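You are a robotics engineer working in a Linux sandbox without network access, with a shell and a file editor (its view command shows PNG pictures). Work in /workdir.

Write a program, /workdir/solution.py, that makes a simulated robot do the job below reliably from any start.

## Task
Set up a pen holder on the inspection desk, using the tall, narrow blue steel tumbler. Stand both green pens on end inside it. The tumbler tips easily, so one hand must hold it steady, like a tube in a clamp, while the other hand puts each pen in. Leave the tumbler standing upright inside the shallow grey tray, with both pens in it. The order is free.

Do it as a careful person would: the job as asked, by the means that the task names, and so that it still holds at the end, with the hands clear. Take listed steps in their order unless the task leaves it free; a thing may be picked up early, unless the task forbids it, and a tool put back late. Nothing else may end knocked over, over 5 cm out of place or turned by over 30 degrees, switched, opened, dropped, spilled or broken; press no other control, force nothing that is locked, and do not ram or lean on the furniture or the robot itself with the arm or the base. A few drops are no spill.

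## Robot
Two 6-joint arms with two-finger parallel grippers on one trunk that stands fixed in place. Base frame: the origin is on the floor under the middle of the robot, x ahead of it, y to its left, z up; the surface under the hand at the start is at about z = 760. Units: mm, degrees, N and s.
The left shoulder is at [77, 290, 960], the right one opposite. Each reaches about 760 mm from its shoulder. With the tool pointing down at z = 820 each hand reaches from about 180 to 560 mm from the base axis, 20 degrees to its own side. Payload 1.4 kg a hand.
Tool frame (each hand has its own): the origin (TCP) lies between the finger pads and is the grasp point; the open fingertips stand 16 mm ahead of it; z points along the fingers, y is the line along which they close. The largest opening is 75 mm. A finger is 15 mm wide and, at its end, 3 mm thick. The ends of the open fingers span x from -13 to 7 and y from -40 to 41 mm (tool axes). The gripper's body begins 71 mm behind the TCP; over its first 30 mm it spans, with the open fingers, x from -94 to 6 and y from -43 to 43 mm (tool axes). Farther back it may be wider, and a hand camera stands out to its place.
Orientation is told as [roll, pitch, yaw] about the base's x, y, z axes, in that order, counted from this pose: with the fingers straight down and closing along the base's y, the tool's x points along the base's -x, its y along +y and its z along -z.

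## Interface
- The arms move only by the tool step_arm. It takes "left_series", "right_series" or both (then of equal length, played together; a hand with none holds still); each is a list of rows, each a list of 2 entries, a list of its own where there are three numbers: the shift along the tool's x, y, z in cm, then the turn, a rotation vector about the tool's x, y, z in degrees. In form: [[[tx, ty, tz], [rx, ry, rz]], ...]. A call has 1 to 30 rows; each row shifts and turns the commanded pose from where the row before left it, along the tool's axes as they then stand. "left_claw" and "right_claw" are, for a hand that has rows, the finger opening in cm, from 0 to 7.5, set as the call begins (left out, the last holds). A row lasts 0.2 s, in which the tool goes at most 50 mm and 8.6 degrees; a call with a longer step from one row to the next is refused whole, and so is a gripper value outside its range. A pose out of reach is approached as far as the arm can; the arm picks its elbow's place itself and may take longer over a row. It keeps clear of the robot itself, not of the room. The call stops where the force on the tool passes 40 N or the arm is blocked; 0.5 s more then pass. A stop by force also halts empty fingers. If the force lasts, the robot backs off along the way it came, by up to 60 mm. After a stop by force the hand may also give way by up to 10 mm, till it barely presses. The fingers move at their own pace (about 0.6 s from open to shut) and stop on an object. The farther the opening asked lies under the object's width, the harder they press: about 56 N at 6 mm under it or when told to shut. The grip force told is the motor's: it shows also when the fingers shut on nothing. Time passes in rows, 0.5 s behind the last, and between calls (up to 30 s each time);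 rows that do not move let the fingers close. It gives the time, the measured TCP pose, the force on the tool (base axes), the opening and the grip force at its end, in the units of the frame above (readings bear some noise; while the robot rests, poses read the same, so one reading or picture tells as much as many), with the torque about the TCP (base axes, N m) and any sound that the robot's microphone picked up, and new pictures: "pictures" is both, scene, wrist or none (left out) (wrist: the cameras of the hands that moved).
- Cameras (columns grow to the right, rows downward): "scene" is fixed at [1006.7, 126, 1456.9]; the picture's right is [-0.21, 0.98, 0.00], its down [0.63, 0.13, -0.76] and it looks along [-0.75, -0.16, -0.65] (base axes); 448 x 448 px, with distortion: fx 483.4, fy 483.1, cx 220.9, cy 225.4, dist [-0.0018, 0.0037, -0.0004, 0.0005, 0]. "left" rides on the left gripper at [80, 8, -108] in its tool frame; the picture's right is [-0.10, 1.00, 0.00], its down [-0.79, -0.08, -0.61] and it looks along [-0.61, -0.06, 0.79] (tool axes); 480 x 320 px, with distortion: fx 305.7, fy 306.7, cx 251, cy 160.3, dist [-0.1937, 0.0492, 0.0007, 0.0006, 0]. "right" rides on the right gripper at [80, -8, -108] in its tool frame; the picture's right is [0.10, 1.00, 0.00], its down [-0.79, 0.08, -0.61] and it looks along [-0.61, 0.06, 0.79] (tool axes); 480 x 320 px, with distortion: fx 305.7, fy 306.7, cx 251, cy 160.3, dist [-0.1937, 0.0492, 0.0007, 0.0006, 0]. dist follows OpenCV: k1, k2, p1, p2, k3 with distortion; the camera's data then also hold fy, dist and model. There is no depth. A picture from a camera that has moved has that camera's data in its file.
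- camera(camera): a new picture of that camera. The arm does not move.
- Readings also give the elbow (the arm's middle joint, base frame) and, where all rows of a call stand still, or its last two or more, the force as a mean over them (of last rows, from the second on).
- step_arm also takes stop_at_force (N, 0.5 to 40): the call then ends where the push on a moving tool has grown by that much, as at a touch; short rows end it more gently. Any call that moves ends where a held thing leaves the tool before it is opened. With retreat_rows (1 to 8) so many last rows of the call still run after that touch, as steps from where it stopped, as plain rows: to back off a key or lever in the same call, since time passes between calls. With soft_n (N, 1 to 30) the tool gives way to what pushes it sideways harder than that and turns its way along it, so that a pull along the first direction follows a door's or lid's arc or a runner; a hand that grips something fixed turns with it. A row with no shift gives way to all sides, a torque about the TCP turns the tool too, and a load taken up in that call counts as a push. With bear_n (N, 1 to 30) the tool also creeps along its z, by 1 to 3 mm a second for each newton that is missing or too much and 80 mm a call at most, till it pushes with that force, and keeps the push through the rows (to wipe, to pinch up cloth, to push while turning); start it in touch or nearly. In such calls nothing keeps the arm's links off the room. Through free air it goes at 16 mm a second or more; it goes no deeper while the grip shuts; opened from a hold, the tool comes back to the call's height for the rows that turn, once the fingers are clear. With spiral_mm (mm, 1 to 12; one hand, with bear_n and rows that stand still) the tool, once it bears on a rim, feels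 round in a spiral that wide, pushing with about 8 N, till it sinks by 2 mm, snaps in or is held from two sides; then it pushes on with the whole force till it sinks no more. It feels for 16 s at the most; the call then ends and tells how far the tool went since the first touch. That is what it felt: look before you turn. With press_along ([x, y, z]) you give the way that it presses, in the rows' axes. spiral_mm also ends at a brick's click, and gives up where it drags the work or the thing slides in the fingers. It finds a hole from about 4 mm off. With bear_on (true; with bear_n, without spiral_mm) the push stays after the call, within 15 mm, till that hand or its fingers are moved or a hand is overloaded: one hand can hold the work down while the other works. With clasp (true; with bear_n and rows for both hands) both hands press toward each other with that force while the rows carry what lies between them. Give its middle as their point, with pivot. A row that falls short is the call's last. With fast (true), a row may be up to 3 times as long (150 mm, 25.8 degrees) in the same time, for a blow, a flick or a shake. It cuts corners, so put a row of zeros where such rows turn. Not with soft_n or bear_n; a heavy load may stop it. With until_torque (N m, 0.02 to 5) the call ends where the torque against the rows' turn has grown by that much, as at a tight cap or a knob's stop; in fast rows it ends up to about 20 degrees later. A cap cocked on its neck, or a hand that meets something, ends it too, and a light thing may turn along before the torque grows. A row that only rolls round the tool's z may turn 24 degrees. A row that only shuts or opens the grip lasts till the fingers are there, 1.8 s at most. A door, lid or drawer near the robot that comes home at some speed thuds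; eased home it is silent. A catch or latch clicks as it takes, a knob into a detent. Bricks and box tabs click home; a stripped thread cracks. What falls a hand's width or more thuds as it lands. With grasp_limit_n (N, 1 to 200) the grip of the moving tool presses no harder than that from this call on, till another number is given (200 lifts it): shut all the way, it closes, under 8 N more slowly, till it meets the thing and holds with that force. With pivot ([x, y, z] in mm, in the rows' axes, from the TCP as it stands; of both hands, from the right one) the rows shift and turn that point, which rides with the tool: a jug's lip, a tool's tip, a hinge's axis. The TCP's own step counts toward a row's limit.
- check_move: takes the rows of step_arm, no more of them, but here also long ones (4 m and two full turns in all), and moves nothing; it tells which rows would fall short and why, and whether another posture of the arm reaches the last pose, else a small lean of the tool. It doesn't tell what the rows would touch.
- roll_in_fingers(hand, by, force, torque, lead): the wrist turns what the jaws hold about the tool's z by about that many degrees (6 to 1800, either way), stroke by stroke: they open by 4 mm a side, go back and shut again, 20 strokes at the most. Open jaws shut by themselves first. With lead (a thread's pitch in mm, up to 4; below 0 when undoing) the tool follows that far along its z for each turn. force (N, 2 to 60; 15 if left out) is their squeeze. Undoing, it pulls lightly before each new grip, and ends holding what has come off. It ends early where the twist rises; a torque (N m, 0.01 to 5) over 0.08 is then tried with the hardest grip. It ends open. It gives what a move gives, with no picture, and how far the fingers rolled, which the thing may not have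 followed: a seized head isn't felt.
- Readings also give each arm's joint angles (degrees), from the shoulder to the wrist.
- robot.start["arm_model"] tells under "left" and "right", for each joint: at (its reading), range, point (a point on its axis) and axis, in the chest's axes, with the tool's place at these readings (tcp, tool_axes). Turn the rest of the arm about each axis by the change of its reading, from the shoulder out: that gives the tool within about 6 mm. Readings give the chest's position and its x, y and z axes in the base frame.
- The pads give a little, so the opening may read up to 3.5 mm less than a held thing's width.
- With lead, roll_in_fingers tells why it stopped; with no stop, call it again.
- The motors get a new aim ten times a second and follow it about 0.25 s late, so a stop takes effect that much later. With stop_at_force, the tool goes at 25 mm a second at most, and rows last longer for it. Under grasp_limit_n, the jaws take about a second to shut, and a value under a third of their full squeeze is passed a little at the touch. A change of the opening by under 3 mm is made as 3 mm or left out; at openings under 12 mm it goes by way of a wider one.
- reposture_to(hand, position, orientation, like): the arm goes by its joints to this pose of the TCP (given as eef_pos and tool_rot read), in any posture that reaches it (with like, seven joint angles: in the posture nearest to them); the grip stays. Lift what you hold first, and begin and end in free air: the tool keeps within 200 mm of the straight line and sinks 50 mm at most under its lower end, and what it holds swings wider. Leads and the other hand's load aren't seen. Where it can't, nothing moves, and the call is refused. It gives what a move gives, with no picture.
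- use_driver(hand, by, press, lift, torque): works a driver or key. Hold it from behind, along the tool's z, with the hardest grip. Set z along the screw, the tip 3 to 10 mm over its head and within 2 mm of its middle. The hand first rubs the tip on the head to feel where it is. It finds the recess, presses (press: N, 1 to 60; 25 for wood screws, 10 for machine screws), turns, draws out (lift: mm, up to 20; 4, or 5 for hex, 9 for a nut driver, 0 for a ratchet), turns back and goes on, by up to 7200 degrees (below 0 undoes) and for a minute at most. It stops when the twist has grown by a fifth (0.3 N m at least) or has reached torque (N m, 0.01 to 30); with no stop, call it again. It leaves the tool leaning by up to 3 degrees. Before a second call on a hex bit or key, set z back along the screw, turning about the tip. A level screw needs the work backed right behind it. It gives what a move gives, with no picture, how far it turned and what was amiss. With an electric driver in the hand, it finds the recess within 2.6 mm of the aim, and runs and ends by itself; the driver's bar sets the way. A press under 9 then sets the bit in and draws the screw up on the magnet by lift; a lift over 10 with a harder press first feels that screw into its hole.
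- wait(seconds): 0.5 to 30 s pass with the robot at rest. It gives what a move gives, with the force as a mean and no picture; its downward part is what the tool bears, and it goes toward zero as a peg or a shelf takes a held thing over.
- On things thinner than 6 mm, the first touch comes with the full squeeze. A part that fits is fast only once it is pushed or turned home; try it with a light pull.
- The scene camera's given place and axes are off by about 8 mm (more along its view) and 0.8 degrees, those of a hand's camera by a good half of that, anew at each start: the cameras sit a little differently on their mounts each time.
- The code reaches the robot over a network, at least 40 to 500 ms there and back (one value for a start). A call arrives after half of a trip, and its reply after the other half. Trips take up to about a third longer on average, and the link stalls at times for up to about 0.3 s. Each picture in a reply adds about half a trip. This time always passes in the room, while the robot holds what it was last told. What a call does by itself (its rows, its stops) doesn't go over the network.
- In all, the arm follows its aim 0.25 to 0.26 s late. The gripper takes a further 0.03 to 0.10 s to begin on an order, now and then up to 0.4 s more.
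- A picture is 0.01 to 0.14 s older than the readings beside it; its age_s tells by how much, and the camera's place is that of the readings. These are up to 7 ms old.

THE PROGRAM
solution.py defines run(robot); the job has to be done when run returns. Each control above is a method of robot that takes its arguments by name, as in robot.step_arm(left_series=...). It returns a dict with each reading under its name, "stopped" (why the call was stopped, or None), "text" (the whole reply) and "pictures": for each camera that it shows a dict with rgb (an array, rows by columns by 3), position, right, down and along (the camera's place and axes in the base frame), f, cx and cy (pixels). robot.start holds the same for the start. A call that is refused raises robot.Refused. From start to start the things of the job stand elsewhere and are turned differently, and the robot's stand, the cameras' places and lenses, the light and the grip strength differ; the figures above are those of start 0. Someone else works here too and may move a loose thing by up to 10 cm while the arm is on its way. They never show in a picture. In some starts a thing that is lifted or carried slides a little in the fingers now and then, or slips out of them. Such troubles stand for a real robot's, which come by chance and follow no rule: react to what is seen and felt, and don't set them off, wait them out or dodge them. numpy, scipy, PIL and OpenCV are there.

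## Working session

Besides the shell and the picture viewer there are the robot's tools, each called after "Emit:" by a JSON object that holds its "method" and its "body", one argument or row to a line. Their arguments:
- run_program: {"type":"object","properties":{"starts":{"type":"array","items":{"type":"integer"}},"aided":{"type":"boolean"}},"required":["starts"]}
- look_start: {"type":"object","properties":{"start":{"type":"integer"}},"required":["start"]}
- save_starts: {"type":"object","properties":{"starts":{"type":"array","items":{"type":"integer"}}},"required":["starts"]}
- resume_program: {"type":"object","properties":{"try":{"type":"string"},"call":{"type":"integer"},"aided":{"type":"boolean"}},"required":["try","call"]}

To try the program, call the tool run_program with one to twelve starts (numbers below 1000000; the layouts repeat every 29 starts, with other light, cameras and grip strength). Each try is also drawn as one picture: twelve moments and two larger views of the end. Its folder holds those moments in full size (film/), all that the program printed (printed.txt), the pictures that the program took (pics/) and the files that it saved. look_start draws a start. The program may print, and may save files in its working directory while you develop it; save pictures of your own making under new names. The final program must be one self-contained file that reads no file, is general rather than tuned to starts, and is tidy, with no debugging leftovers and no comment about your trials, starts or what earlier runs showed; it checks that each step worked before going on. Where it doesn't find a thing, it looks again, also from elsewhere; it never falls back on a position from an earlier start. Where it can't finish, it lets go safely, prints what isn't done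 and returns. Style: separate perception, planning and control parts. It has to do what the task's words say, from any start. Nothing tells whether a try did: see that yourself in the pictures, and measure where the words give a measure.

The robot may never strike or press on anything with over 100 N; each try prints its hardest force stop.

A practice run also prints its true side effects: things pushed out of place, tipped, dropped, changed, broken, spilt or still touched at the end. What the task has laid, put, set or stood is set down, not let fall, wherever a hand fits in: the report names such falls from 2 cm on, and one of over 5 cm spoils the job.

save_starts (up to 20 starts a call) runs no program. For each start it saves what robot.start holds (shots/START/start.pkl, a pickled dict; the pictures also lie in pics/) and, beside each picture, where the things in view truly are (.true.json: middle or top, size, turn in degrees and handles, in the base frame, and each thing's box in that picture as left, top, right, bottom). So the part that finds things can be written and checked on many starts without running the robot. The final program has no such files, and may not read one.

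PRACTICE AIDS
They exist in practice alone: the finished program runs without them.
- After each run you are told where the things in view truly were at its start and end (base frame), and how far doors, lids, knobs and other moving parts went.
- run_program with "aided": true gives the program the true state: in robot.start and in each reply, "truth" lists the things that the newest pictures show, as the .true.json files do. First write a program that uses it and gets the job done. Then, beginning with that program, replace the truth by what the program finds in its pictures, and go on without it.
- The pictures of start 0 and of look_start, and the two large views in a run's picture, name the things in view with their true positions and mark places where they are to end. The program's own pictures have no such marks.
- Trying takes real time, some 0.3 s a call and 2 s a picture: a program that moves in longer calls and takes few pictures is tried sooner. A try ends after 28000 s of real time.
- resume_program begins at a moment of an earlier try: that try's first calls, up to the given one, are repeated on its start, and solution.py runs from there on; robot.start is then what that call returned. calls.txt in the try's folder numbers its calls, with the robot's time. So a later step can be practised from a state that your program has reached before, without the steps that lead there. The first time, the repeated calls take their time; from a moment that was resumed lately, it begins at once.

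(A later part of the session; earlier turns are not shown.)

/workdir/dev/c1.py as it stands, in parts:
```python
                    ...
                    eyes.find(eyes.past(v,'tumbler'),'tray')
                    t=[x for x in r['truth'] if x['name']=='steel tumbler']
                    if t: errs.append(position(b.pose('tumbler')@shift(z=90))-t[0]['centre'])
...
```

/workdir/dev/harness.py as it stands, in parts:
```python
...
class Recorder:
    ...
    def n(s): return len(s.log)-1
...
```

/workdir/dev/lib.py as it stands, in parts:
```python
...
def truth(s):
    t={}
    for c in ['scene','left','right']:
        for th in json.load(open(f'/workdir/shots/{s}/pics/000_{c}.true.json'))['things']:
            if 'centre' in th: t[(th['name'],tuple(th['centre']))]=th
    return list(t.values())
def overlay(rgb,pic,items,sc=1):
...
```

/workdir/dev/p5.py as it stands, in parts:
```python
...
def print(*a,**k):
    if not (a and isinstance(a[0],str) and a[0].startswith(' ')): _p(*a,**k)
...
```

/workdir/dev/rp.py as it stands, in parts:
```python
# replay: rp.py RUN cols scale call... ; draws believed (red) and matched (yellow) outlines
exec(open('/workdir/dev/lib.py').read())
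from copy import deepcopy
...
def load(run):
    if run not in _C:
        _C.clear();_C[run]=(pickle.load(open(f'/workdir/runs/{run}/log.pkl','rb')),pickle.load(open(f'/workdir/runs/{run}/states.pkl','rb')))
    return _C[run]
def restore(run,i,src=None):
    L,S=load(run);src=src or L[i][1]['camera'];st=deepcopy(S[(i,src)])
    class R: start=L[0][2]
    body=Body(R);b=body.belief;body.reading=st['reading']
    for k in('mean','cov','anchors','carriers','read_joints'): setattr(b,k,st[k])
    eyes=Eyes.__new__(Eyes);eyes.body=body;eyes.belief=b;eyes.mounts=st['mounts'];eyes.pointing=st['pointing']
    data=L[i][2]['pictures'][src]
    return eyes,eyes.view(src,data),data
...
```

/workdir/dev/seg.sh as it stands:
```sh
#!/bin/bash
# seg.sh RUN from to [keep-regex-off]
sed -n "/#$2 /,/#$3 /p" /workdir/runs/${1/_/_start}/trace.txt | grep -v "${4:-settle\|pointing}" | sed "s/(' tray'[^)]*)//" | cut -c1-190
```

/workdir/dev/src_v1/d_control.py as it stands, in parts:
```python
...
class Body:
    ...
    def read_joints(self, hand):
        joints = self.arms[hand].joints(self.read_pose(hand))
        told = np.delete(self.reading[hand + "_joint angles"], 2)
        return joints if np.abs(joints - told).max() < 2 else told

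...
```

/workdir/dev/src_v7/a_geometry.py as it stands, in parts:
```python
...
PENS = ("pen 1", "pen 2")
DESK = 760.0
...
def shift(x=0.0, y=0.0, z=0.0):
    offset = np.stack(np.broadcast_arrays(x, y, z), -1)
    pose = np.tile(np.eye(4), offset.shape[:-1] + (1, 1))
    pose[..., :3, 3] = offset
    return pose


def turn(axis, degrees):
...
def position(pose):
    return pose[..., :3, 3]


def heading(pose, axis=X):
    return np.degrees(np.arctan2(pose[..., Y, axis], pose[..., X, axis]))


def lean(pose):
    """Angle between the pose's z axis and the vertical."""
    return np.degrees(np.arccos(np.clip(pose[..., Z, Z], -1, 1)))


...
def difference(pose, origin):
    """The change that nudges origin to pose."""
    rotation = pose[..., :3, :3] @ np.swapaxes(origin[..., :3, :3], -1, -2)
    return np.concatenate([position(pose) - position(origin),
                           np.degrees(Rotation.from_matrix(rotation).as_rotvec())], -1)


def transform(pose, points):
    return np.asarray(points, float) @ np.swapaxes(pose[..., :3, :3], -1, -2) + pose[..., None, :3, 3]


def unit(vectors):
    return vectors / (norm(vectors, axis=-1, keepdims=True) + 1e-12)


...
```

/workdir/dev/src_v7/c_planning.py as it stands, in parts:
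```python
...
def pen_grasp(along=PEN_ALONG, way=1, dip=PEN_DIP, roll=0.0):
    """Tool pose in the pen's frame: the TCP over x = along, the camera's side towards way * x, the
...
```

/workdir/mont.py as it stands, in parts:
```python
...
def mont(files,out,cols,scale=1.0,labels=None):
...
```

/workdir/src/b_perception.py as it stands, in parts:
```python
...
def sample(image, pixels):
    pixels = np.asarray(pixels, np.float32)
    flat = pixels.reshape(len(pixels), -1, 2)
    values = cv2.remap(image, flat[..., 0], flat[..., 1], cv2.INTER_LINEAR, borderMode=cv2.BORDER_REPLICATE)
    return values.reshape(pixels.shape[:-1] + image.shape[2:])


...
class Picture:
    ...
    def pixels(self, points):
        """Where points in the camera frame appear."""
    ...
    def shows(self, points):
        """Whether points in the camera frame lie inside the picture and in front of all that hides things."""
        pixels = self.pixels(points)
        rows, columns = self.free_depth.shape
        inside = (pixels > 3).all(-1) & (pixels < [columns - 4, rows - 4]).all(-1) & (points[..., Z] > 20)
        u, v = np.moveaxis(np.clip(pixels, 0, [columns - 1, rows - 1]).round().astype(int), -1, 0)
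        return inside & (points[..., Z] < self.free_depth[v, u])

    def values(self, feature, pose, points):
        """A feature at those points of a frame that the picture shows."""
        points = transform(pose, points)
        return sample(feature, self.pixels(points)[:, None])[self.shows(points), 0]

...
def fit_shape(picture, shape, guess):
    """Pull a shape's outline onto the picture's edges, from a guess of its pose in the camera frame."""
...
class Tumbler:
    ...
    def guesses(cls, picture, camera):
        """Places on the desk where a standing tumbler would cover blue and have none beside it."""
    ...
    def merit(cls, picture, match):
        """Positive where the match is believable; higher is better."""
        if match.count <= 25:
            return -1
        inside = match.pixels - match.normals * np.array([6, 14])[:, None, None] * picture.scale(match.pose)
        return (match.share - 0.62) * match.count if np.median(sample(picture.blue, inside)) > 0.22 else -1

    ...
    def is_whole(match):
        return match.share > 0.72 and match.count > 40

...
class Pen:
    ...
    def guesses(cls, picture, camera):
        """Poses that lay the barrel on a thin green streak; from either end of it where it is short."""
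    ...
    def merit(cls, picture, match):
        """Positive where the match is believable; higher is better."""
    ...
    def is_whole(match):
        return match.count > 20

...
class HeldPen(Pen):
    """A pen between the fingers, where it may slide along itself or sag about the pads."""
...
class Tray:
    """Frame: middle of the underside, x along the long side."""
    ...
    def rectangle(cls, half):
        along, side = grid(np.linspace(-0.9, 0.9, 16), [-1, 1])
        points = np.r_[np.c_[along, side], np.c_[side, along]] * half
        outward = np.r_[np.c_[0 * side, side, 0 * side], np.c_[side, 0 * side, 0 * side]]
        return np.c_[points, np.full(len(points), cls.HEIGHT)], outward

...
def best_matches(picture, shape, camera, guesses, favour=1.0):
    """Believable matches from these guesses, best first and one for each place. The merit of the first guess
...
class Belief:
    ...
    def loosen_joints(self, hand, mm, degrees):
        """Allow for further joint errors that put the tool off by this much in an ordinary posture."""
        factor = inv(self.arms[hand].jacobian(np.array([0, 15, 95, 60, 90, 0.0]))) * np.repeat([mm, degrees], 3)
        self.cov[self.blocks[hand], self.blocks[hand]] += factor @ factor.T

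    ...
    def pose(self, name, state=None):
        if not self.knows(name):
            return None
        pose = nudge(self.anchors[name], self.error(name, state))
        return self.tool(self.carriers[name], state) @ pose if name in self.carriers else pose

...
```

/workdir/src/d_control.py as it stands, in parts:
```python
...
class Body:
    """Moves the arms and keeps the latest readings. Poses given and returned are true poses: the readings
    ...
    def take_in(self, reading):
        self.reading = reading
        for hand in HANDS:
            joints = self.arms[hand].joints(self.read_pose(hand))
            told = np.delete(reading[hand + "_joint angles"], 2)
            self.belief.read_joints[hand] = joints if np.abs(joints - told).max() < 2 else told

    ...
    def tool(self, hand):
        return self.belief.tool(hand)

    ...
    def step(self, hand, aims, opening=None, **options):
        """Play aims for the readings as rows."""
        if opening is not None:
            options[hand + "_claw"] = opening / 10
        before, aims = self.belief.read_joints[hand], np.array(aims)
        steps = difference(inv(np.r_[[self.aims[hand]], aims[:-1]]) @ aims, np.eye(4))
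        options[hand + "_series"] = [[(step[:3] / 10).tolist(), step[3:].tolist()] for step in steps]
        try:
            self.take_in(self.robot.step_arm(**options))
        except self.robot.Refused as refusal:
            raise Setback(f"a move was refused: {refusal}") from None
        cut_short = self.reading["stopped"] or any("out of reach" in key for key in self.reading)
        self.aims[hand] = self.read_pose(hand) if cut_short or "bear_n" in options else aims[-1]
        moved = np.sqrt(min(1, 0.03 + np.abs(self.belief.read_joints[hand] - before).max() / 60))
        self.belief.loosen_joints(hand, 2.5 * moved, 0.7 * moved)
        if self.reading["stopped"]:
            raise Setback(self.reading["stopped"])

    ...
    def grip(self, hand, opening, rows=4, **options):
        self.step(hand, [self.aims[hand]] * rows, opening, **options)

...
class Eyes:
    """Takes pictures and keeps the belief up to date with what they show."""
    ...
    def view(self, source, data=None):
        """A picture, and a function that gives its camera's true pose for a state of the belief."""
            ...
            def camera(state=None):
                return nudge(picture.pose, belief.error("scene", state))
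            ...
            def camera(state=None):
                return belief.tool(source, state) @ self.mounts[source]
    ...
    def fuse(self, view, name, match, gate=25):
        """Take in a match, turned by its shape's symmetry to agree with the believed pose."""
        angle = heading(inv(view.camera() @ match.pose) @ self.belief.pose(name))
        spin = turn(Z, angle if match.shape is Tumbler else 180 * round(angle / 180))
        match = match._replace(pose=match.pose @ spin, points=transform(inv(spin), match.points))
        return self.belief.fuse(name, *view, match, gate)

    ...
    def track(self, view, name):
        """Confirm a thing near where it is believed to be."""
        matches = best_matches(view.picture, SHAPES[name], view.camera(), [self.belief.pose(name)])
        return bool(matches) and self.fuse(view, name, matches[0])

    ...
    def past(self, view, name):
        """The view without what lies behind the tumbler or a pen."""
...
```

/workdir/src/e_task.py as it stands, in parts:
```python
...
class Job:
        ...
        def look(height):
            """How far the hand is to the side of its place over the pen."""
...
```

```bash
cd /workdir; export OMP_NUM_THREADS=1 OPENBLAS_NUM_THREADS=1; cat > dev/ep.py <<'E'
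# collects the held-pen episodes (first state + following calls) into /tmp/ep.pkl
import sys,glob,os,re
sys.argv=['x']
exec(open('/workdir/dev/rp.py').read().split("if __name__")[0])
out=[]
for run in sorted(os.path.basename(p) for g in ['016*','017*','018*','019*','02*'] for p in glob.glob('/workdir/runs/'+g)):
    try: L,S=load(run)
    except Exception: continue
    txt=open(f'/workdir/runs/{run}/trace.txt').read()
    checks=[int(m[1]) for m in re.finditer(r'#(\d+) camera (\w+).*\n((?:      .*\n)*)',txt) if 'in hand' in m[3]]
    eps={}
    for i in checks:
        st=S[(i,L[i][1]['camera'])];n=next(k for k in st['carriers'] if k in PENS)
        eps.setdefault(st['anchors'][n].tobytes(),[]).append(i)
    for ids in eps.values():
        i0=ids[0];st=S[(i0,L[i0][1]['camera'])];n=next(k for k in st['carriers'] if k in PENS);j=ids[-1]
        while j+1<len(L) and not (L[j+1][0]=='step_arm' and L[j+1][1].get('right_claw')) and j<ids[-1]+14: j+=1
        start={k:v for k,v in L[0][2].items() if k not in('pictures','truth')}
        calls=[(k,L[k][0],{a:b for a,b in L[k][1].items() if 'series' not in a},'left' if 'left_series' in L[k][1] else 'right',{a:b for a,b in L[k][2].items() if a!='text'}) for k in range(i0,j+1)]
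        out.append(dict(run=run[:3]+'_'+run[9:],name=n,state=st,start=start,calls=calls,checks=ids))
pickle.dump(out,open('/tmp/ep.pkl','wb'));print(len(out),'episodes')
E
python3 dev/ep.py; ls -la /tmp/ep.pkl
cat > dev/ep2.py <<'E'
# sequential replay of the held-pen episodes
import sys,builtins
args=sys.argv[1:];sys.argv=['x']
exec(open('/workdir/dev/lib.py').read())
from copy import deepcopy
pr=builtins.print;builtins.print=lambda *a,**k:None
EP=pickle.load(open('/tmp/ep.pkl','rb'))
def begin(e):
    st=deepcopy(e['state'])
    class R: start=e['start']
    body=Body(R);b=body.belief;body.reading=st['reading']
    for k in('mean','cov','anchors','carriers','read_joints'): setattr(b,k,st[k])
    eyes=Eyes.__new__(Eyes);eyes.body=body;eyes.belief=b;eyes.mounts=st['mounts'];eyes.pointing=st['pointing']
    return body,b,eyes
def true_sag(r,b,n):
    c=position(b.tool('right')@b.anchors[n]@shift(20.5))
    tr=[t for t in r.get('truth',[]) if t['name']=='pen' and t['centre'][2]>800]
    if not tr: return None
    t=min(tr,key=lambda t:norm(np.array(t['centre'])-c))
    if norm(np.array(t['centre'])-c)>55: return None
    y,k=np.radians([t['yaw'],t['tilt']])
    d=b.tool('right')[:3,:3].T@np.array([np.cos(y)*abs(np.cos(k)),np.sin(y)*abs(np.cos(k)),-np.sin(k)])
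    return np.degrees(np.arctan2(d[0],d[2]))-57,np.array(t['centre'])
def replay(e,look):
    body,b,eyes=begin(e);n=e['name'];rows=[]
    for i,call,kw,hand,r in e['calls']:
        if call=='step_arm':
            before=b.read_joints[hand];body.take_in(r)
            moved=np.sqrt(min(1,0.03+np.abs(b.read_joints[hand]-before).max()/60));b.loosen_joints(hand,2.5*moved,0.7*moved)
        elif i in e['checks']:
            src=kw['camera'];v=eyes.view(src,r['pictures'][src])
            eyes.track(eyes.past(v,n),'tumbler')
            ok=look(eyes,eyes.past(v,'tumbler'),n,src)
            t=true_sag(r,b,n);tb=[x['centre'] for x in r.get('truth',[]) if x['name']=='steel tumbler']
            off=np.nan if t is None or not tb else norm((position(b.pose(n)@shift(20.5))-position(b.pose('tumbler')@shift(z=90))-t[1]+tb[0])[:2])
            rows.append((i,src[0],ok,difference(b.grip(n),inv(pen_grasp()))[4],np.nan if t is None else t[0],off))
    return rows
def report(tag,look,verbose=False,part=slice(None)):
    errs=[];blind=0;own=[]
    for e in EP[part]:
        rows=replay(e,look);sc=[r for r in rows if r[1]=='s'];errs+=[(r[3]-r[4],r[5]) for r in sc];own+=[r[2] for r in rows if r[1]=='r']
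        bl=not any(r[2] for r in sc);blind+=bl
        bad=any(abs(r[3]-r[4])>7 or r[5]>9 for r in sc)
        if verbose and (bad or bl or any(abs(r[4])>8 for r in rows) or not all(r[2] for r in rows if r[1]=='r')): pr('  ',e['run'],rows[0][0],'BAD'*bad,'blind'*bl,*[f"{r[1] if r[2] else '-'}{r[3]:.0f}/{r[4]:.0f}"+(f"({r[5]:.0f})" if r[1]=='s' else '') for r in rows])
    E=np.array(errs);pr(tag,len(EP[part]),'episodes, blind',blind,'own ok %.2f'%np.mean(own),'sag err rms %.1f >7: %d'%(np.sqrt(np.nanmean(E[:,0]**2)),(abs(E[:,0])>7).sum()),'offset rms %.1f >9: %d of %d'%(np.sqrt(np.nanmean(E[:,1]**2)),(E[:,1]>9).sum(),len(E)))
E
cat > dev/ep3.py <<'E'
exec(open('/workdir/dev/ep2.py').read())
def motions(slide,pivot,rest): return np.r_[[[slide,0,0,0,0,0]],[pivot*np.array([0,0,-0.61,0,1,0])],rest*np.eye(6)]
def held(eyes,view,name,steps,slides):
    b=eyes.belief
    for match in best_matches(view.picture,Pen,view.camera(),b.pose(name)@slides,favour=1.4)[:1]:
        for m,gate in steps:
            R=b.grip(name)[:3,:3];M=m@block_diag(R,R).T;k=b.blocks[name];b.cov[k,k]+=M.T@M
            if eyes.fuse(view,name,match,gate): return True
    return False
ST=((motions(3,4,0.4),13),(motions(10,14,0.8),25))
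def v2(eyes,view,name,src): return held(eyes,view,name,ST,HeldPen.SLIDES) if src=='scene' else eyes.track(view,name)
def v1(eyes,view,name,src): return held(eyes,view,name,ST,HeldPen.SLIDES)
def v0(eyes,view,name,src): return held(eyes,view,name,ST,HeldPen.SLIDES) if src=='scene' else True
for a in args: report(a,globals()[a],True)
E
(time python3 dev/ep3.py v2 > /tmp/v2.txt 2>&1) & (python3 dev/ep3.py v1 > /tmp/v1.txt 2>&1); wait; cat /tmp/v2.txt /tmp/v1.txt
```

```text
77 episodes
-rw-r--r-- 1 agent agent 364927013 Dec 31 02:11 /tmp/ep.pkl
   016_15 57   r-0/-2 s-2/-2(2) r-2/-2 s-2/-2(2) --2/-3 s-1/-3(3) r-1/-3 s-2/-2(1)
   016_27 55   r-0/-2 s-3/-2(3) --3/-2 s-4/-3(4) r-4/-3 s-6/-3(5) r-5/-3 s-5/-3(3)
   016_27 153   r-0/-5 s-5/-5(3) --5/-6 s-5/-6(2) --5/-6 s-6/-6(2)
   017_17 42 BAD  r0/-2 -0/-2(2) -0/8 s-2/8(1) r-2/5 --1/5(2)
   017_2 82 BAD  r-0/-4 s-0/-4(3) r-1/1 s-2/1(3) r-2/1 s-2/1(2) --1/-3 s-30/-2(22)
   017_27 138 BAD  r0/-1 s-1/-0(29) r-2/-0 s-1/-1(28) r-2/-0 s-1/-0(29) --1/-10 s-10/-10(24) r-11/-11 s-14/-12(23) r-15/-12 s-16/-12(23)
   017_27 224 BAD  r-0/-1 s-2/-1(12) r-1/1 s-1/1(13) r-1/1 s-1/1(14) --1/-24 s-45/-23(13)
   017_27 408 BAD  r0/-5 s-2/-5(50) r-2/-4 s-2/-4(49) r-2/-4 s-3/-4(49)
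   018_20 56  blind r-0/-0 --0/-0(4) r-0/1 --0/1(3) r-0/2 --0/2(2)
   018_20 156  blind r-0/-1 --0/-1(3) r-0/5 --0/5(4) r-0/3 --0/3(5)
   018_27 139   r0/-2 s-2/-2(3) --2/-0 s-2/-0(1) r-2/0 s-4/0(1)
   018_28 123 BAD  r-0/-12 s-16/-13(1) r-16/-9 s-17/-8(4)
   019_101 36 BAD  r6/6 s8/6(5) r8/12 s9/12(6) r9/15 s7/15(5)
   019_104 54 BAD  r0/-3 s-1/-2(9) r-1/-1 s-3/-1(10) r-2/-1 s-2/-1(13)
   019_107 68  blind r-0/-1 --0/-1(3) r-0/-2 --0/-2(3) r-0/-1 --0/-1(2)
   019_107 134  blind r-0/-1 --0/-1(2) r-0/4 --0/4(3) r-0/4 --0/4(4)
   020_100 60   r-0/-4 s-2/-3(2) r-2/-2 s-2/-2(1) --2/-2 --2/-2(2)
   020_106 58  blind r-0/-1 --0/-1(2) r-0/0 --0/0(3) r-0/0 --0/0(3)
   020_106 122  blind r-0/-1 --0/-1(7) r-0/0 --0/0(8) r-0/1 --0/1(8)
   020_107 62  blind r-0/-2 --0/-2(5) r-0/-1 --0/-1(3) r-0/-1 --0/-1(3)
   020_107 137  blind r-0/-2 --0/-2(4) r-0/3 --0/3(3) r-0/2 --0/2(4)
v2 77 episodes, blind 8 own ok 0.96 sag err rms 3.2 >7: 5 offset rms 7.9 >9: 17 of 255
   017_17 42 BAD  r0/-2 -0/-2(2) -0/8 s-8/8(7) r-38/5 --38/5(29)
   017_2 82 BAD  r-3/-4 s-1/-4(3) r-1/1 s-2/1(3) r-2/1 s-2/1(2) r-22/-2 s-41/-2(20)
   017_2 153 BAD  r-3/-5 --3/-5(12) r-5/-5 s-3/-4(2) r-3/-4 s-3/-4(2) r-2/-4 s-1/-4(1)
   017_27 138 BAD  r-2/-1 s-1/-0(29) r-4/-1 s-1/-1(28) r-2/-0 s-1/-0(29) r13/-10 s-11/-10(24) r-24/-11 s-18/-11(28) r-20/-12 s-17/-12(30)
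   017_27 224 BAD  r-15/-1 s-5/-1(11) r-0/1 s-2/1(14) r-1/1 s-2/1(15) --2/-24 s-46/-24(14)
   017_27 408 BAD  r-0/-5 s-3/-5(50) r-2/-4 s-2/-4(49) r-1/-4 s-4/-4(49)
   018_20 56  blind r-1/-0 --1/-0(4) r-2/1 --2/1(2) r-2/2 --2/2(1)
   018_20 156  blind r-1/-1 --1/-1(4) r-2/5 --2/5(6) r2/3 -2/3(2)
   018_28 123 BAD  r-2/-12 s-14/-13(2) r-15/-8 s-16/-8(4)
   019_101 36   r6/6 s8/6(5) r9/12 s9/12(6) r10/15 s8/15(5)
   019_104 54 BAD  r0/-3 s-1/-2(9) r-1/-1 s-3/-1(10) r-2/-1 s-2/-1(13)
   019_106 124 BAD  r0/-2 -0/-2(6) r1/-0 s1/-1(4) r2/1 -2/1(7) r-26/6 --26/6(27)
   019_107 68  blind r-0/-1 --0/-1(3) r-2/-2 --2/-2(2) r-3/-1 --3/-1(2)
   019_107 134  blind r-1/-1 --1/-1(3) r-2/4 --2/4(4) r-2/4 --2/4(5)
   020_100 60 BAD  r-0/-4 --0/-4(3) r-0/-2 s-3/-2(1) r-22/-2 --22/-2(18)
   020_106 58  blind r-1/-1 --1/-1(2) r0/0 -0/0(3) r1/0 -1/0(3)
   020_106 122  blind r-0/-1 --0/-1(7) r-0/0 --0/0(8) r1/1 -1/1(7)
   020_107 62  blind r-1/-2 --1/-2(4) r-2/-1 --2/-1(2) r-2/-1 --2/-1(2)
   020_107 137  blind r-1/-2 --1/-2(3) r-2/3 --2/3(2) r-2/2 --2/2(3)
   020_110 61 BAD  r0/-3 s-2/-3(2) r-8/-2 s-2/-2(2) r-5/-1 s-2/-1(2) r-20/-2 s-14/-2(12) r-15/-2 s-12/-2(12)
v1 77 episodes, blind 8 own ok 0.99 sag err rms 5.4 >7: 9 offset rms 8.6 >9: 23 of 255
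real	1m12.406s
user	1m11.196s
sys	0m0.284s
```

```bash
cd /workdir; export OMP_NUM_THREADS=1 OPENBLAS_NUM_THREADS=1; grep -n "tray\|Setback" runs/020_start109/trace.txt | grep -v "^[0-9]*: *#" | head -60; grep "camera" runs/020_start109/trace.txt | awk '{print $1,$3}' | tail -32 | tr '\n' ' '; grep -ho "'heard': '[a-z ,]*'" runs/01[6-9]*/trace.txt runs/02*/trace.txt | sort | uniq -c; grep -c heard runs/01[6-9]*/trace.txt runs/02*/trace.txt | grep -v ":0"
```

```text
456:Setback: the tray was not found.
473:Setback: the tray was not found.
478:      adopt tray [477.9 264.3 760. ]
479:      fuse tray share 0.88/56 surprise 4 
483:      fuse tray share 0.84/54 surprise 3 
494:      fuse tray share 0.84/54 surprise 3 
503:      fuse tray share 0.84/52 surprise 6 
512:      fuse tray share 0.84/54 surprise 4 
521:      fuse tray share 0.80/41 surprise 1 
528:      fuse tray share 0.81/34 surprise 1 
535:      fuse tray share 0.88/45 surprise 1 
544:      fuse tray share 0.96/47 surprise 1 
553:      fuse tray share 0.96/48 surprise 1 
554:Done: both pens stand in the tumbler, and the tumbler stands in the tray.
#132 right #136 right #141 right #142 scene #146 right #147 scene #149 right #150 scene #152 right #154 right #162 right #164 scene #166 right #167 scene #169 right #170 scene #173 scene #175 scene #177 right #178 scene #180 right #181 scene #184 scene #186 scene #190 scene #193 scene #196 scene #199 scene #201 scene #203 scene #206 scene #212 scene       2 'heard': 'thud'
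runs/020_start111/trace.txt:2
```

```bash
cd /workdir; export OMP_NUM_THREADS=1 OPENBLAS_NUM_THREADS=1; head -30 runs/020_start109/trace.txt | cut -c1-150; dev/seg.sh 020_109 162 186 | cut -c1-120; python3 - <<'E'
import sys;sys.argv=['x']
exec(open('/workdir/dev/rp.py').read().split("if __name__")[0])
run='020_start109';L,S=load(run);ims=[];ids=[]
cams=[(i,s) for (i,s) in S if (s=='scene' and i in(0,164,184)) or (s=='left' and i<8) or (s=='right' and i in (0,166,169))]
for i,s in cams:
    eyes,v,data=restore(run,i,s);v=eyes.past(v,'tumbler');pic=v.picture
    T=shift(488,260,760)@turn(Z,127)
    gs=Tray.guesses(pic,v.camera());items=[]
    for g in gs+[T]:
        m=fit_shape(pic,Tray,inv(v.camera())@g)
        print(i,s,position(g),round(heading(g)),m and (round(m.share,2),m.count,round(Tray.merit(pic,m),1),Tray.is_whole(m)))
    if m: items=[(Tray,m)]
    ims.append(overlay(data['rgb'],pic,items));ids.append(f'{i}{s}')
mont(ims,'/workdir/pics/m1.png',3,1.0,ids)
E
```

```text
  mount left [ 3.4 -1.7 -2.4  0.3  0.2 -0.2]
  mount right [ 2.3 -1.8 -1.   0.1  0.  -0.1]
      adopt tumbler [452.4  37.7 760. ]
      fuse tumbler share 1.00/120 surprise 2 
      adopt pen 1 [ 431.1 -232.8  765. ]
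      fuse pen 1 share 1.00/36 surprise 3 
      adopt pen 2 [450.3 -88.  765. ]
      fuse pen 2 share 1.00/36 surprise 1 
      pointing pen 1 0 -0.16
      pointing pen 2 0 -0.15
      gone? tumbler False 24.2
      fuse pen 2 share 1.00/36 surprise 7 
      fuse pen 1 share 1.00/36 surprise 4 
      pointing pen 2 0.15 0.32
      pointing pen 1 0.16 0.22
      fuse tumbler share 1.00/51 surprise 4 
      fuse pen 1 share 1.00/20 surprise 3 
      fuse pen 2 share 1.00/36 surprise 10 
      pointing pen 1 0.22 0.24
      pointing pen 2 0.32 0.52
    #1 camera scene ('mbler', 455, 25, 850, -123, 0) ('pen', 466, -260, 765, -20, 0) ('pen', 481, -122, 765, -44, 0) (' tray', 488, 260, 780, 127, 0)
      fuse tumbler share 1.00/120 surprise 3 
      fuse pen 1 share 1.00/36 surprise 4 
      fuse pen 2 share 1.00/36 surprise 3 
      pointing pen 1 0.24 0.39
      pointing pen 2 0.5 0.64
    #2 r n11 {'right_claw': 3.6} t 6.5 [364.9, -383.4, 1075.8] F [4.2, -0.3, 2.4] w 35.9 0.1 
    #3 l n6 {'left_claw': 7.5} t 8.8 [330.1, 206.9, 1013.3] F [3.1, -2.1, 0.5] w 74.9 0.0 
    #4 camera left ('mbler', 455, 25, 850, -123, 0) ('pen', 466, -260, 765, -20, 0) ('pen', 481, -122, 765, -44, 0) (' tray', 488, 260, 780, 127, 0)
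      fuse tumbler share 0.94/115 surprise 13 
    #162 camera right ('mbler', 458, 23, 850, -123, 0) ('pen', 448, 31, 837, -75, 79) 
    #163 r n18 {'right_claw': 3.6} t 330.0 [364.4, -381.2, 1075.5] F [3.0, 0.1, 1.0] w 36.1 0.1 
    #164 camera scene ('mbler', 458, 23, 850, -123, 0) 
      fuse tumbler share 1.00/78 surprise 1 
    #165 r n8 {'right_claw': 7.5} t 333.9 [327.0, -238.1, 1029.1] F [0.7, -0.8, 1.2] w 74.9 0.0 
    #166 camera right ('mbler', 458, 23, 850, -123, 0) 
      fuse tumbler share 0.99/72 surprise 5 
    #167 camera scene ('mbler', 458, 23, 850, -123, 0) 
      fuse tumbler share 1.00/78 surprise 1 
    #168 r n7 {'right_claw': 7.5} t 338.9 [321.1, -360.1, 1018.2] F [-0.5, 0.9, 1.4] w 74.9 0.1 
    #169 camera right ('mbler', 458, 23, 850, -123, 0) 
    #170 camera scene ('mbler', 458, 23, 850, -123, 0) 
      fuse tumbler share 1.00/78 surprise 1 
Setback: the tray was not found.
    #171 r n2  t 342.9 [321.0, -360.2, 1018.0] F [-0.35, 0.58, 1.31] w 74.9 0.0 
    #172 r n3  t 344.8 [320.9, -360.2, 1017.9] F [-0.06, 0.5, 1.16] w 74.9 0.0 
    #173 camera scene ('mbler', 458, 23, 850, -123, 0) 
      fuse tumbler share 1.00/78 surprise 1 
    #174 r n5 {'right_claw': 3.6} t 348.0 [362.0, -385.8, 1069.8] F [1.3, 0.7, -1.5] w 35.9 0.1 
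    #175 camera scene ('mbler', 458, 23, 850, -123, 0) 
      fuse tumbler share 1.00/78 surprise 1 
    #176 r n8 {'right_claw': 7.5} t 351.9 [328.8, -240.5, 1033.2] F [0.0, 1.3, -0.2] w 74.9 0.0 
    #177 camera right ('mbler', 458, 23, 850, -123, 0) 
      fuse tumbler share 0.99/71 surprise 2 
    #178 camera scene ('mbler', 458, 23, 850, -123, 0) 
      fuse tumbler share 1.00/78 surprise 1 
    #179 r n8 {'right_claw': 7.5} t 357.1 [322.2, -360.2, 1017.0] F [-1.8, -0.5, 0.3] w 74.9 0.2 
    #180 camera right ('mbler', 458, 23, 850, -123, 0) 
    #181 camera scene ('mbler', 458, 23, 850, -123, 0) 
      fuse tumbler share 1.00/78 surprise 1 
Setback: the tray was not found.
    #182 r n2  t 361.0 [322.0, -360.3, 1017.0] F [0.48, -0.02, 1.21] w 74.9 0.2 
    #183 r n3  t 362.8 [322.0, -360.3, 1016.9] F [0.62, 0.15, 1.31] w 74.9 0.0 
    #184 camera scene ('mbler', 458, 23, 850, -123, 0) 
      fuse tumbler share 1.00/78 surprise 1 
      adopt tray [477.9 264.3 760. ]
      fuse tray share 0.88/56 surprise 4 
    #185 r n5 {'right_claw': 3.6} t 366.2 [364.1, -383.3, 1072.1] F [3.1, -1.2, 1.9] w 35.6 0.2 
    #186 camera scene ('mbler', 458, 23, 850, -123, 0) ('pen', 447, 31, 837, -72, 80) 
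0 scene [480. 274. 760.] 128 (np.float64(0.86), 55, np.float64(7.7), np.False_)
0 scene [714.  49. 760.] 0 (np.float64(0.97), 61, -1, np.True_)
0 scene [321. 286. 760.] 92 (np.float64(0.62), 40, np.float64(-29.4), np.False_)
0 scene [488. 260. 760.] 127 (np.float64(0.84), 54, np.float64(6.7), np.False_)
0 left [507. 241. 760.] 124 (np.float64(0.98), 42, -1, np.True_)
0 left [456. 247. 760.] 28 (np.float64(0.59), 23, -1, np.False_)
0 left [474. 247. 760.] 36 (np.float64(0.79), 30, -1, np.False_)
0 left [488. 260. 760.] 127 (np.float64(0.66), 27, -1, np.False_)
0 right [474. 178. 760.] 32 (np.float64(0.92), 35, np.float64(-11.2), np.False_)
0 right [474. 214. 760.] 36 (np.float64(0.81), 30, np.float64(-7.5), np.False_)
0 right [462. 196. 760.] 44 (np.float64(0.82), 33, np.float64(-11.0), np.False_)
0 right [488. 260. 760.] 127 (np.float64(0.77), 23, -1, np.False_)
4 left [492. 265. 760.] 128 (np.float64(0.98), 54, -1, np.True_)
4 left [492. 229. 760.] 36 (np.float64(0.69), 44, -1, np.False_)
4 left [645.  91. 760.] 92 (np.float64(0.78), 32, -1, np.False_)
4 left [488. 260. 760.] 127 (np.float64(0.98), 54, -1, np.True_)
7 left [480. 217. 760.] 40 (np.float64(0.82), 33, -1, np.False_)
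7 left [501. 196. 760.] 44 (np.float64(0.51), 31, -1, np.False_)
7 left [ 429. -512.  760.] 0 (np.float64(0.66), 39, np.float64(-14.0), np.False_)
7 left [488. 260. 760.] 127 (np.float64(1.0), 32, -1, np.False_)
164 scene [477. 268. 760.] 128 (np.float64(0.84), 54, np.float64(6.7), np.False_)
164 scene [717.  43. 760.] 0 (np.float64(0.94), 59, np.float64(-15.2), np.True_)
164 scene [702.  43. 760.] 0 (np.float64(0.78), 50, np.float64(-15.2), np.False_)
164 scene [488. 260. 760.] 127 (np.float64(0.84), 54, np.float64(6.7), np.False_)
166 right [615.  16. 760.] 0 (np.float64(0.92), 23, -1, np.False_)
166 right [618.  -2. 760.] 8 (np.float64(0.58), 18, -1, np.False_)
166 right [267.  13. 760.] 88 (np.float64(0.96), 23, -1, np.False_)
166 right [488. 260. 760.] 127 None
169 right [ 411. -452.  760.] 92 (np.float64(0.57), 34, -1, np.False_)
169 right [ 435. -479.  760.] 0 (np.float64(0.57), 32, -1, np.False_)
169 right [ 435. -521.  760.] 176 (np.float64(0.57), 30, np.float64(-17.9), np.False_)
169 right [488. 260. 760.] 127 None
184 scene [477. 268. 760.] 128 (np.float64(0.88), 56, np.float64(8.7), np.True_)
184 scene [717.  43. 760.] 0 (np.float64(0.97), 62, np.float64(-16.0), np.True_)
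184 scene [702.  43. 760.] 0 (np.float64(0.83), 53, np.float64(-16.5), np.False_)
184 scene [488. 260. 760.] 127 (np.float64(0.88), 56, np.float64(8.7), np.True_)
```

View /workdir/pics/m1.png

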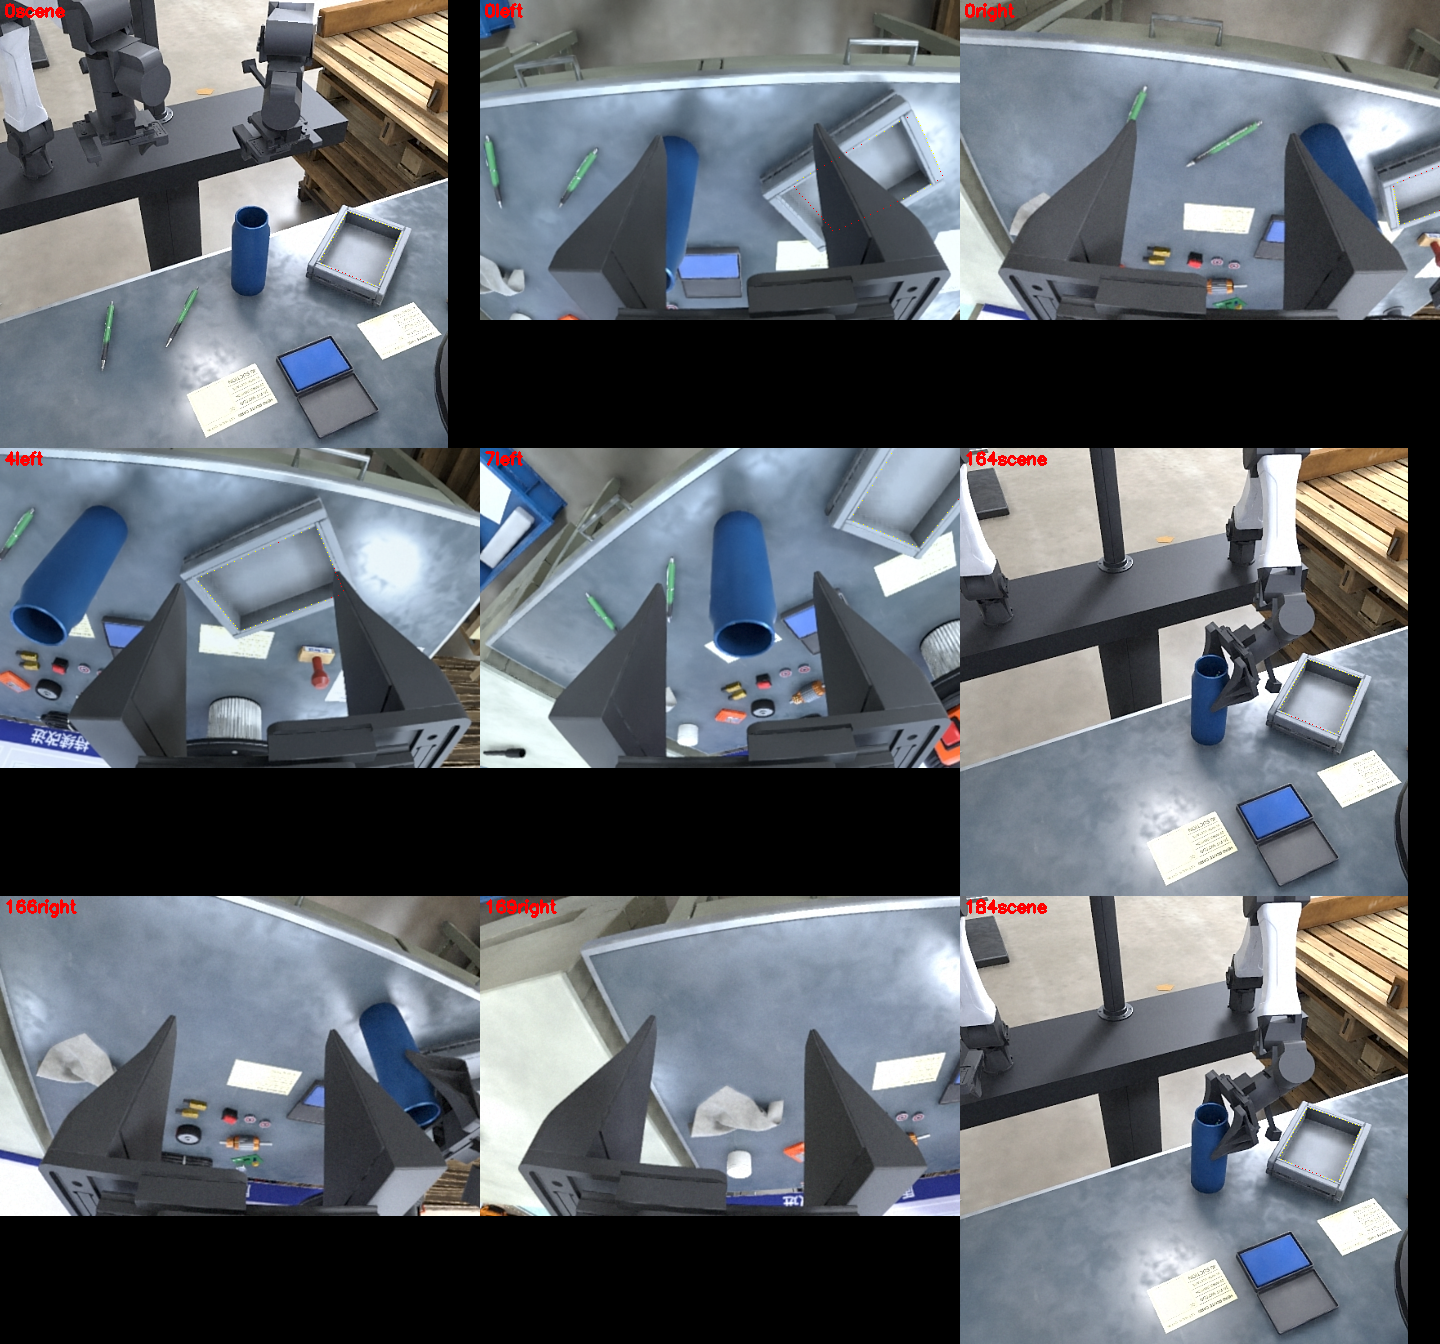

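```bash
cd /workdir; export OMP_NUM_THREADS=1 OPENBLAS_NUM_THREADS=1; ls shots | wc -l; cat > dev/tr1.py <<'E'
# tray candidates with their features, from recorded pictures
import sys,builtins,os
part=int(sys.argv[1]);sys.argv=['x']
exec(open('/workdir/dev/rp.py').read().split("if __name__")[0])
pr=builtins.print;builtins.print=lambda *a,**k:None
def feats(pic,m):
    cls=Tray
    rim = cls.rectangle((cls.INNER + cls.OUTER) / 2)[0]
    inside = np.r_[cls.rectangle(0.3 * cls.INNER)[0], cls.rectangle(0.7 * cls.INNER)[0]]
    colours = []
    for points in (transform(m.pose, rim), transform(m.pose, inside)):
        seen = pic.shows(points)
        if seen.sum() < 20: return None
        colours.append(2 * np.log(sample(pic.colour, pic.pixels(points[seen])[:, None])[:, 0]))
    paint = np.median(colours[0], 0);offsets = [c - paint for c in colours]
    even = np.mean((np.ptp(offsets[0], axis=1) < 0.08) & (abs(offsets[0].mean(1)) < 0.35))
    same = np.mean(np.ptp(offsets[1], axis=1) < 0.16)
    sides = sorted(int(np.sum(m.points[:, a] == w * cls.INNER[a])) for a in (X, Y) for w in (-1, 1))
    return dict(share=m.share,count=m.count,even=even,same=same,paint=paint,sides=sides,up=unit(position(inv(m.pose)))[Z],inside=np.median(offsets[1].mean(1)))
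out=[]
def scan(tag,v,true):
    for g in Tray.guesses(v.picture,v.camera()):
        m=fit_shape(v.picture,Tray,inv(v.camera())@g)
        if m is None: continue
        f=feats(v.picture,m)
        if f is None: continue
        P=v.camera()@m.pose;sight=position(P)-position(v.camera());k=(DESK-P[2,3])/sight[2]
        c=position(P)+sight*np.clip(k,-.2,.2)
        f.update(tag=tag,dist=norm(c[:2]-true[0][:2]),ang=abs((heading(P)-true[1]+90)%180-90),k=k,lean=lean(P));out.append(f)
jobs=[('run',os.path.basename(p)) for g in ['01[2-9]*','02*'] for p in sorted(glob.glob('/workdir/runs/'+g))]+[('shot',s) for s in sorted(os.listdir('/workdir/shots'))]
for kind,name in jobs[part::2]:
    if kind=='run':
        try: L,S=load(name)
        except Exception: continue
        tr=[t for c in L for t in c[2].get('truth',[]) if t['name']=='sample tray' and 'centre' in t]
        if not tr: continue
        true=(np.array(tr[0]['centre']),tr[0]['yaw'])
        keys=sorted(S);keys=[k for k in keys if k[0]<9]+[k for k in keys if k[0]>=9 and k[1]=='scene'][::6]+[k for k in keys if k[0]>=9 and k[1]=='right'][::12]
        for i,s in keys:
            try: eyes,v,data=restore(name,i,s)
            except Exception: continue
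            scan((name,i,s),eyes.past(v,'tumbler'),true)
    else:
        try: st=pickle.load(open(f'/workdir/shots/{name}/start.pkl','rb'))
        except Exception: continue
        tr=[t for t in truth(name) if t['name']=='sample tray']
        if not tr: continue
        class R: start=st
        eyes=Eyes(Body(R))
        for s in('scene','left','right'): scan((name,0,s),eyes.view(s,st['pictures'][s]),(np.array(tr[0]['centre']),tr[0]['yaw']))
pickle.dump(out,open(f'/tmp/tray{part}.pkl','wb'));pr(len(out))
E
time (python3 dev/tr1.py 0 & python3 dev/tr1.py 1; wait)
```

```text
40
1190
1262
real	2m26.343s
user	4m35.782s
sys	0m8.709s
```

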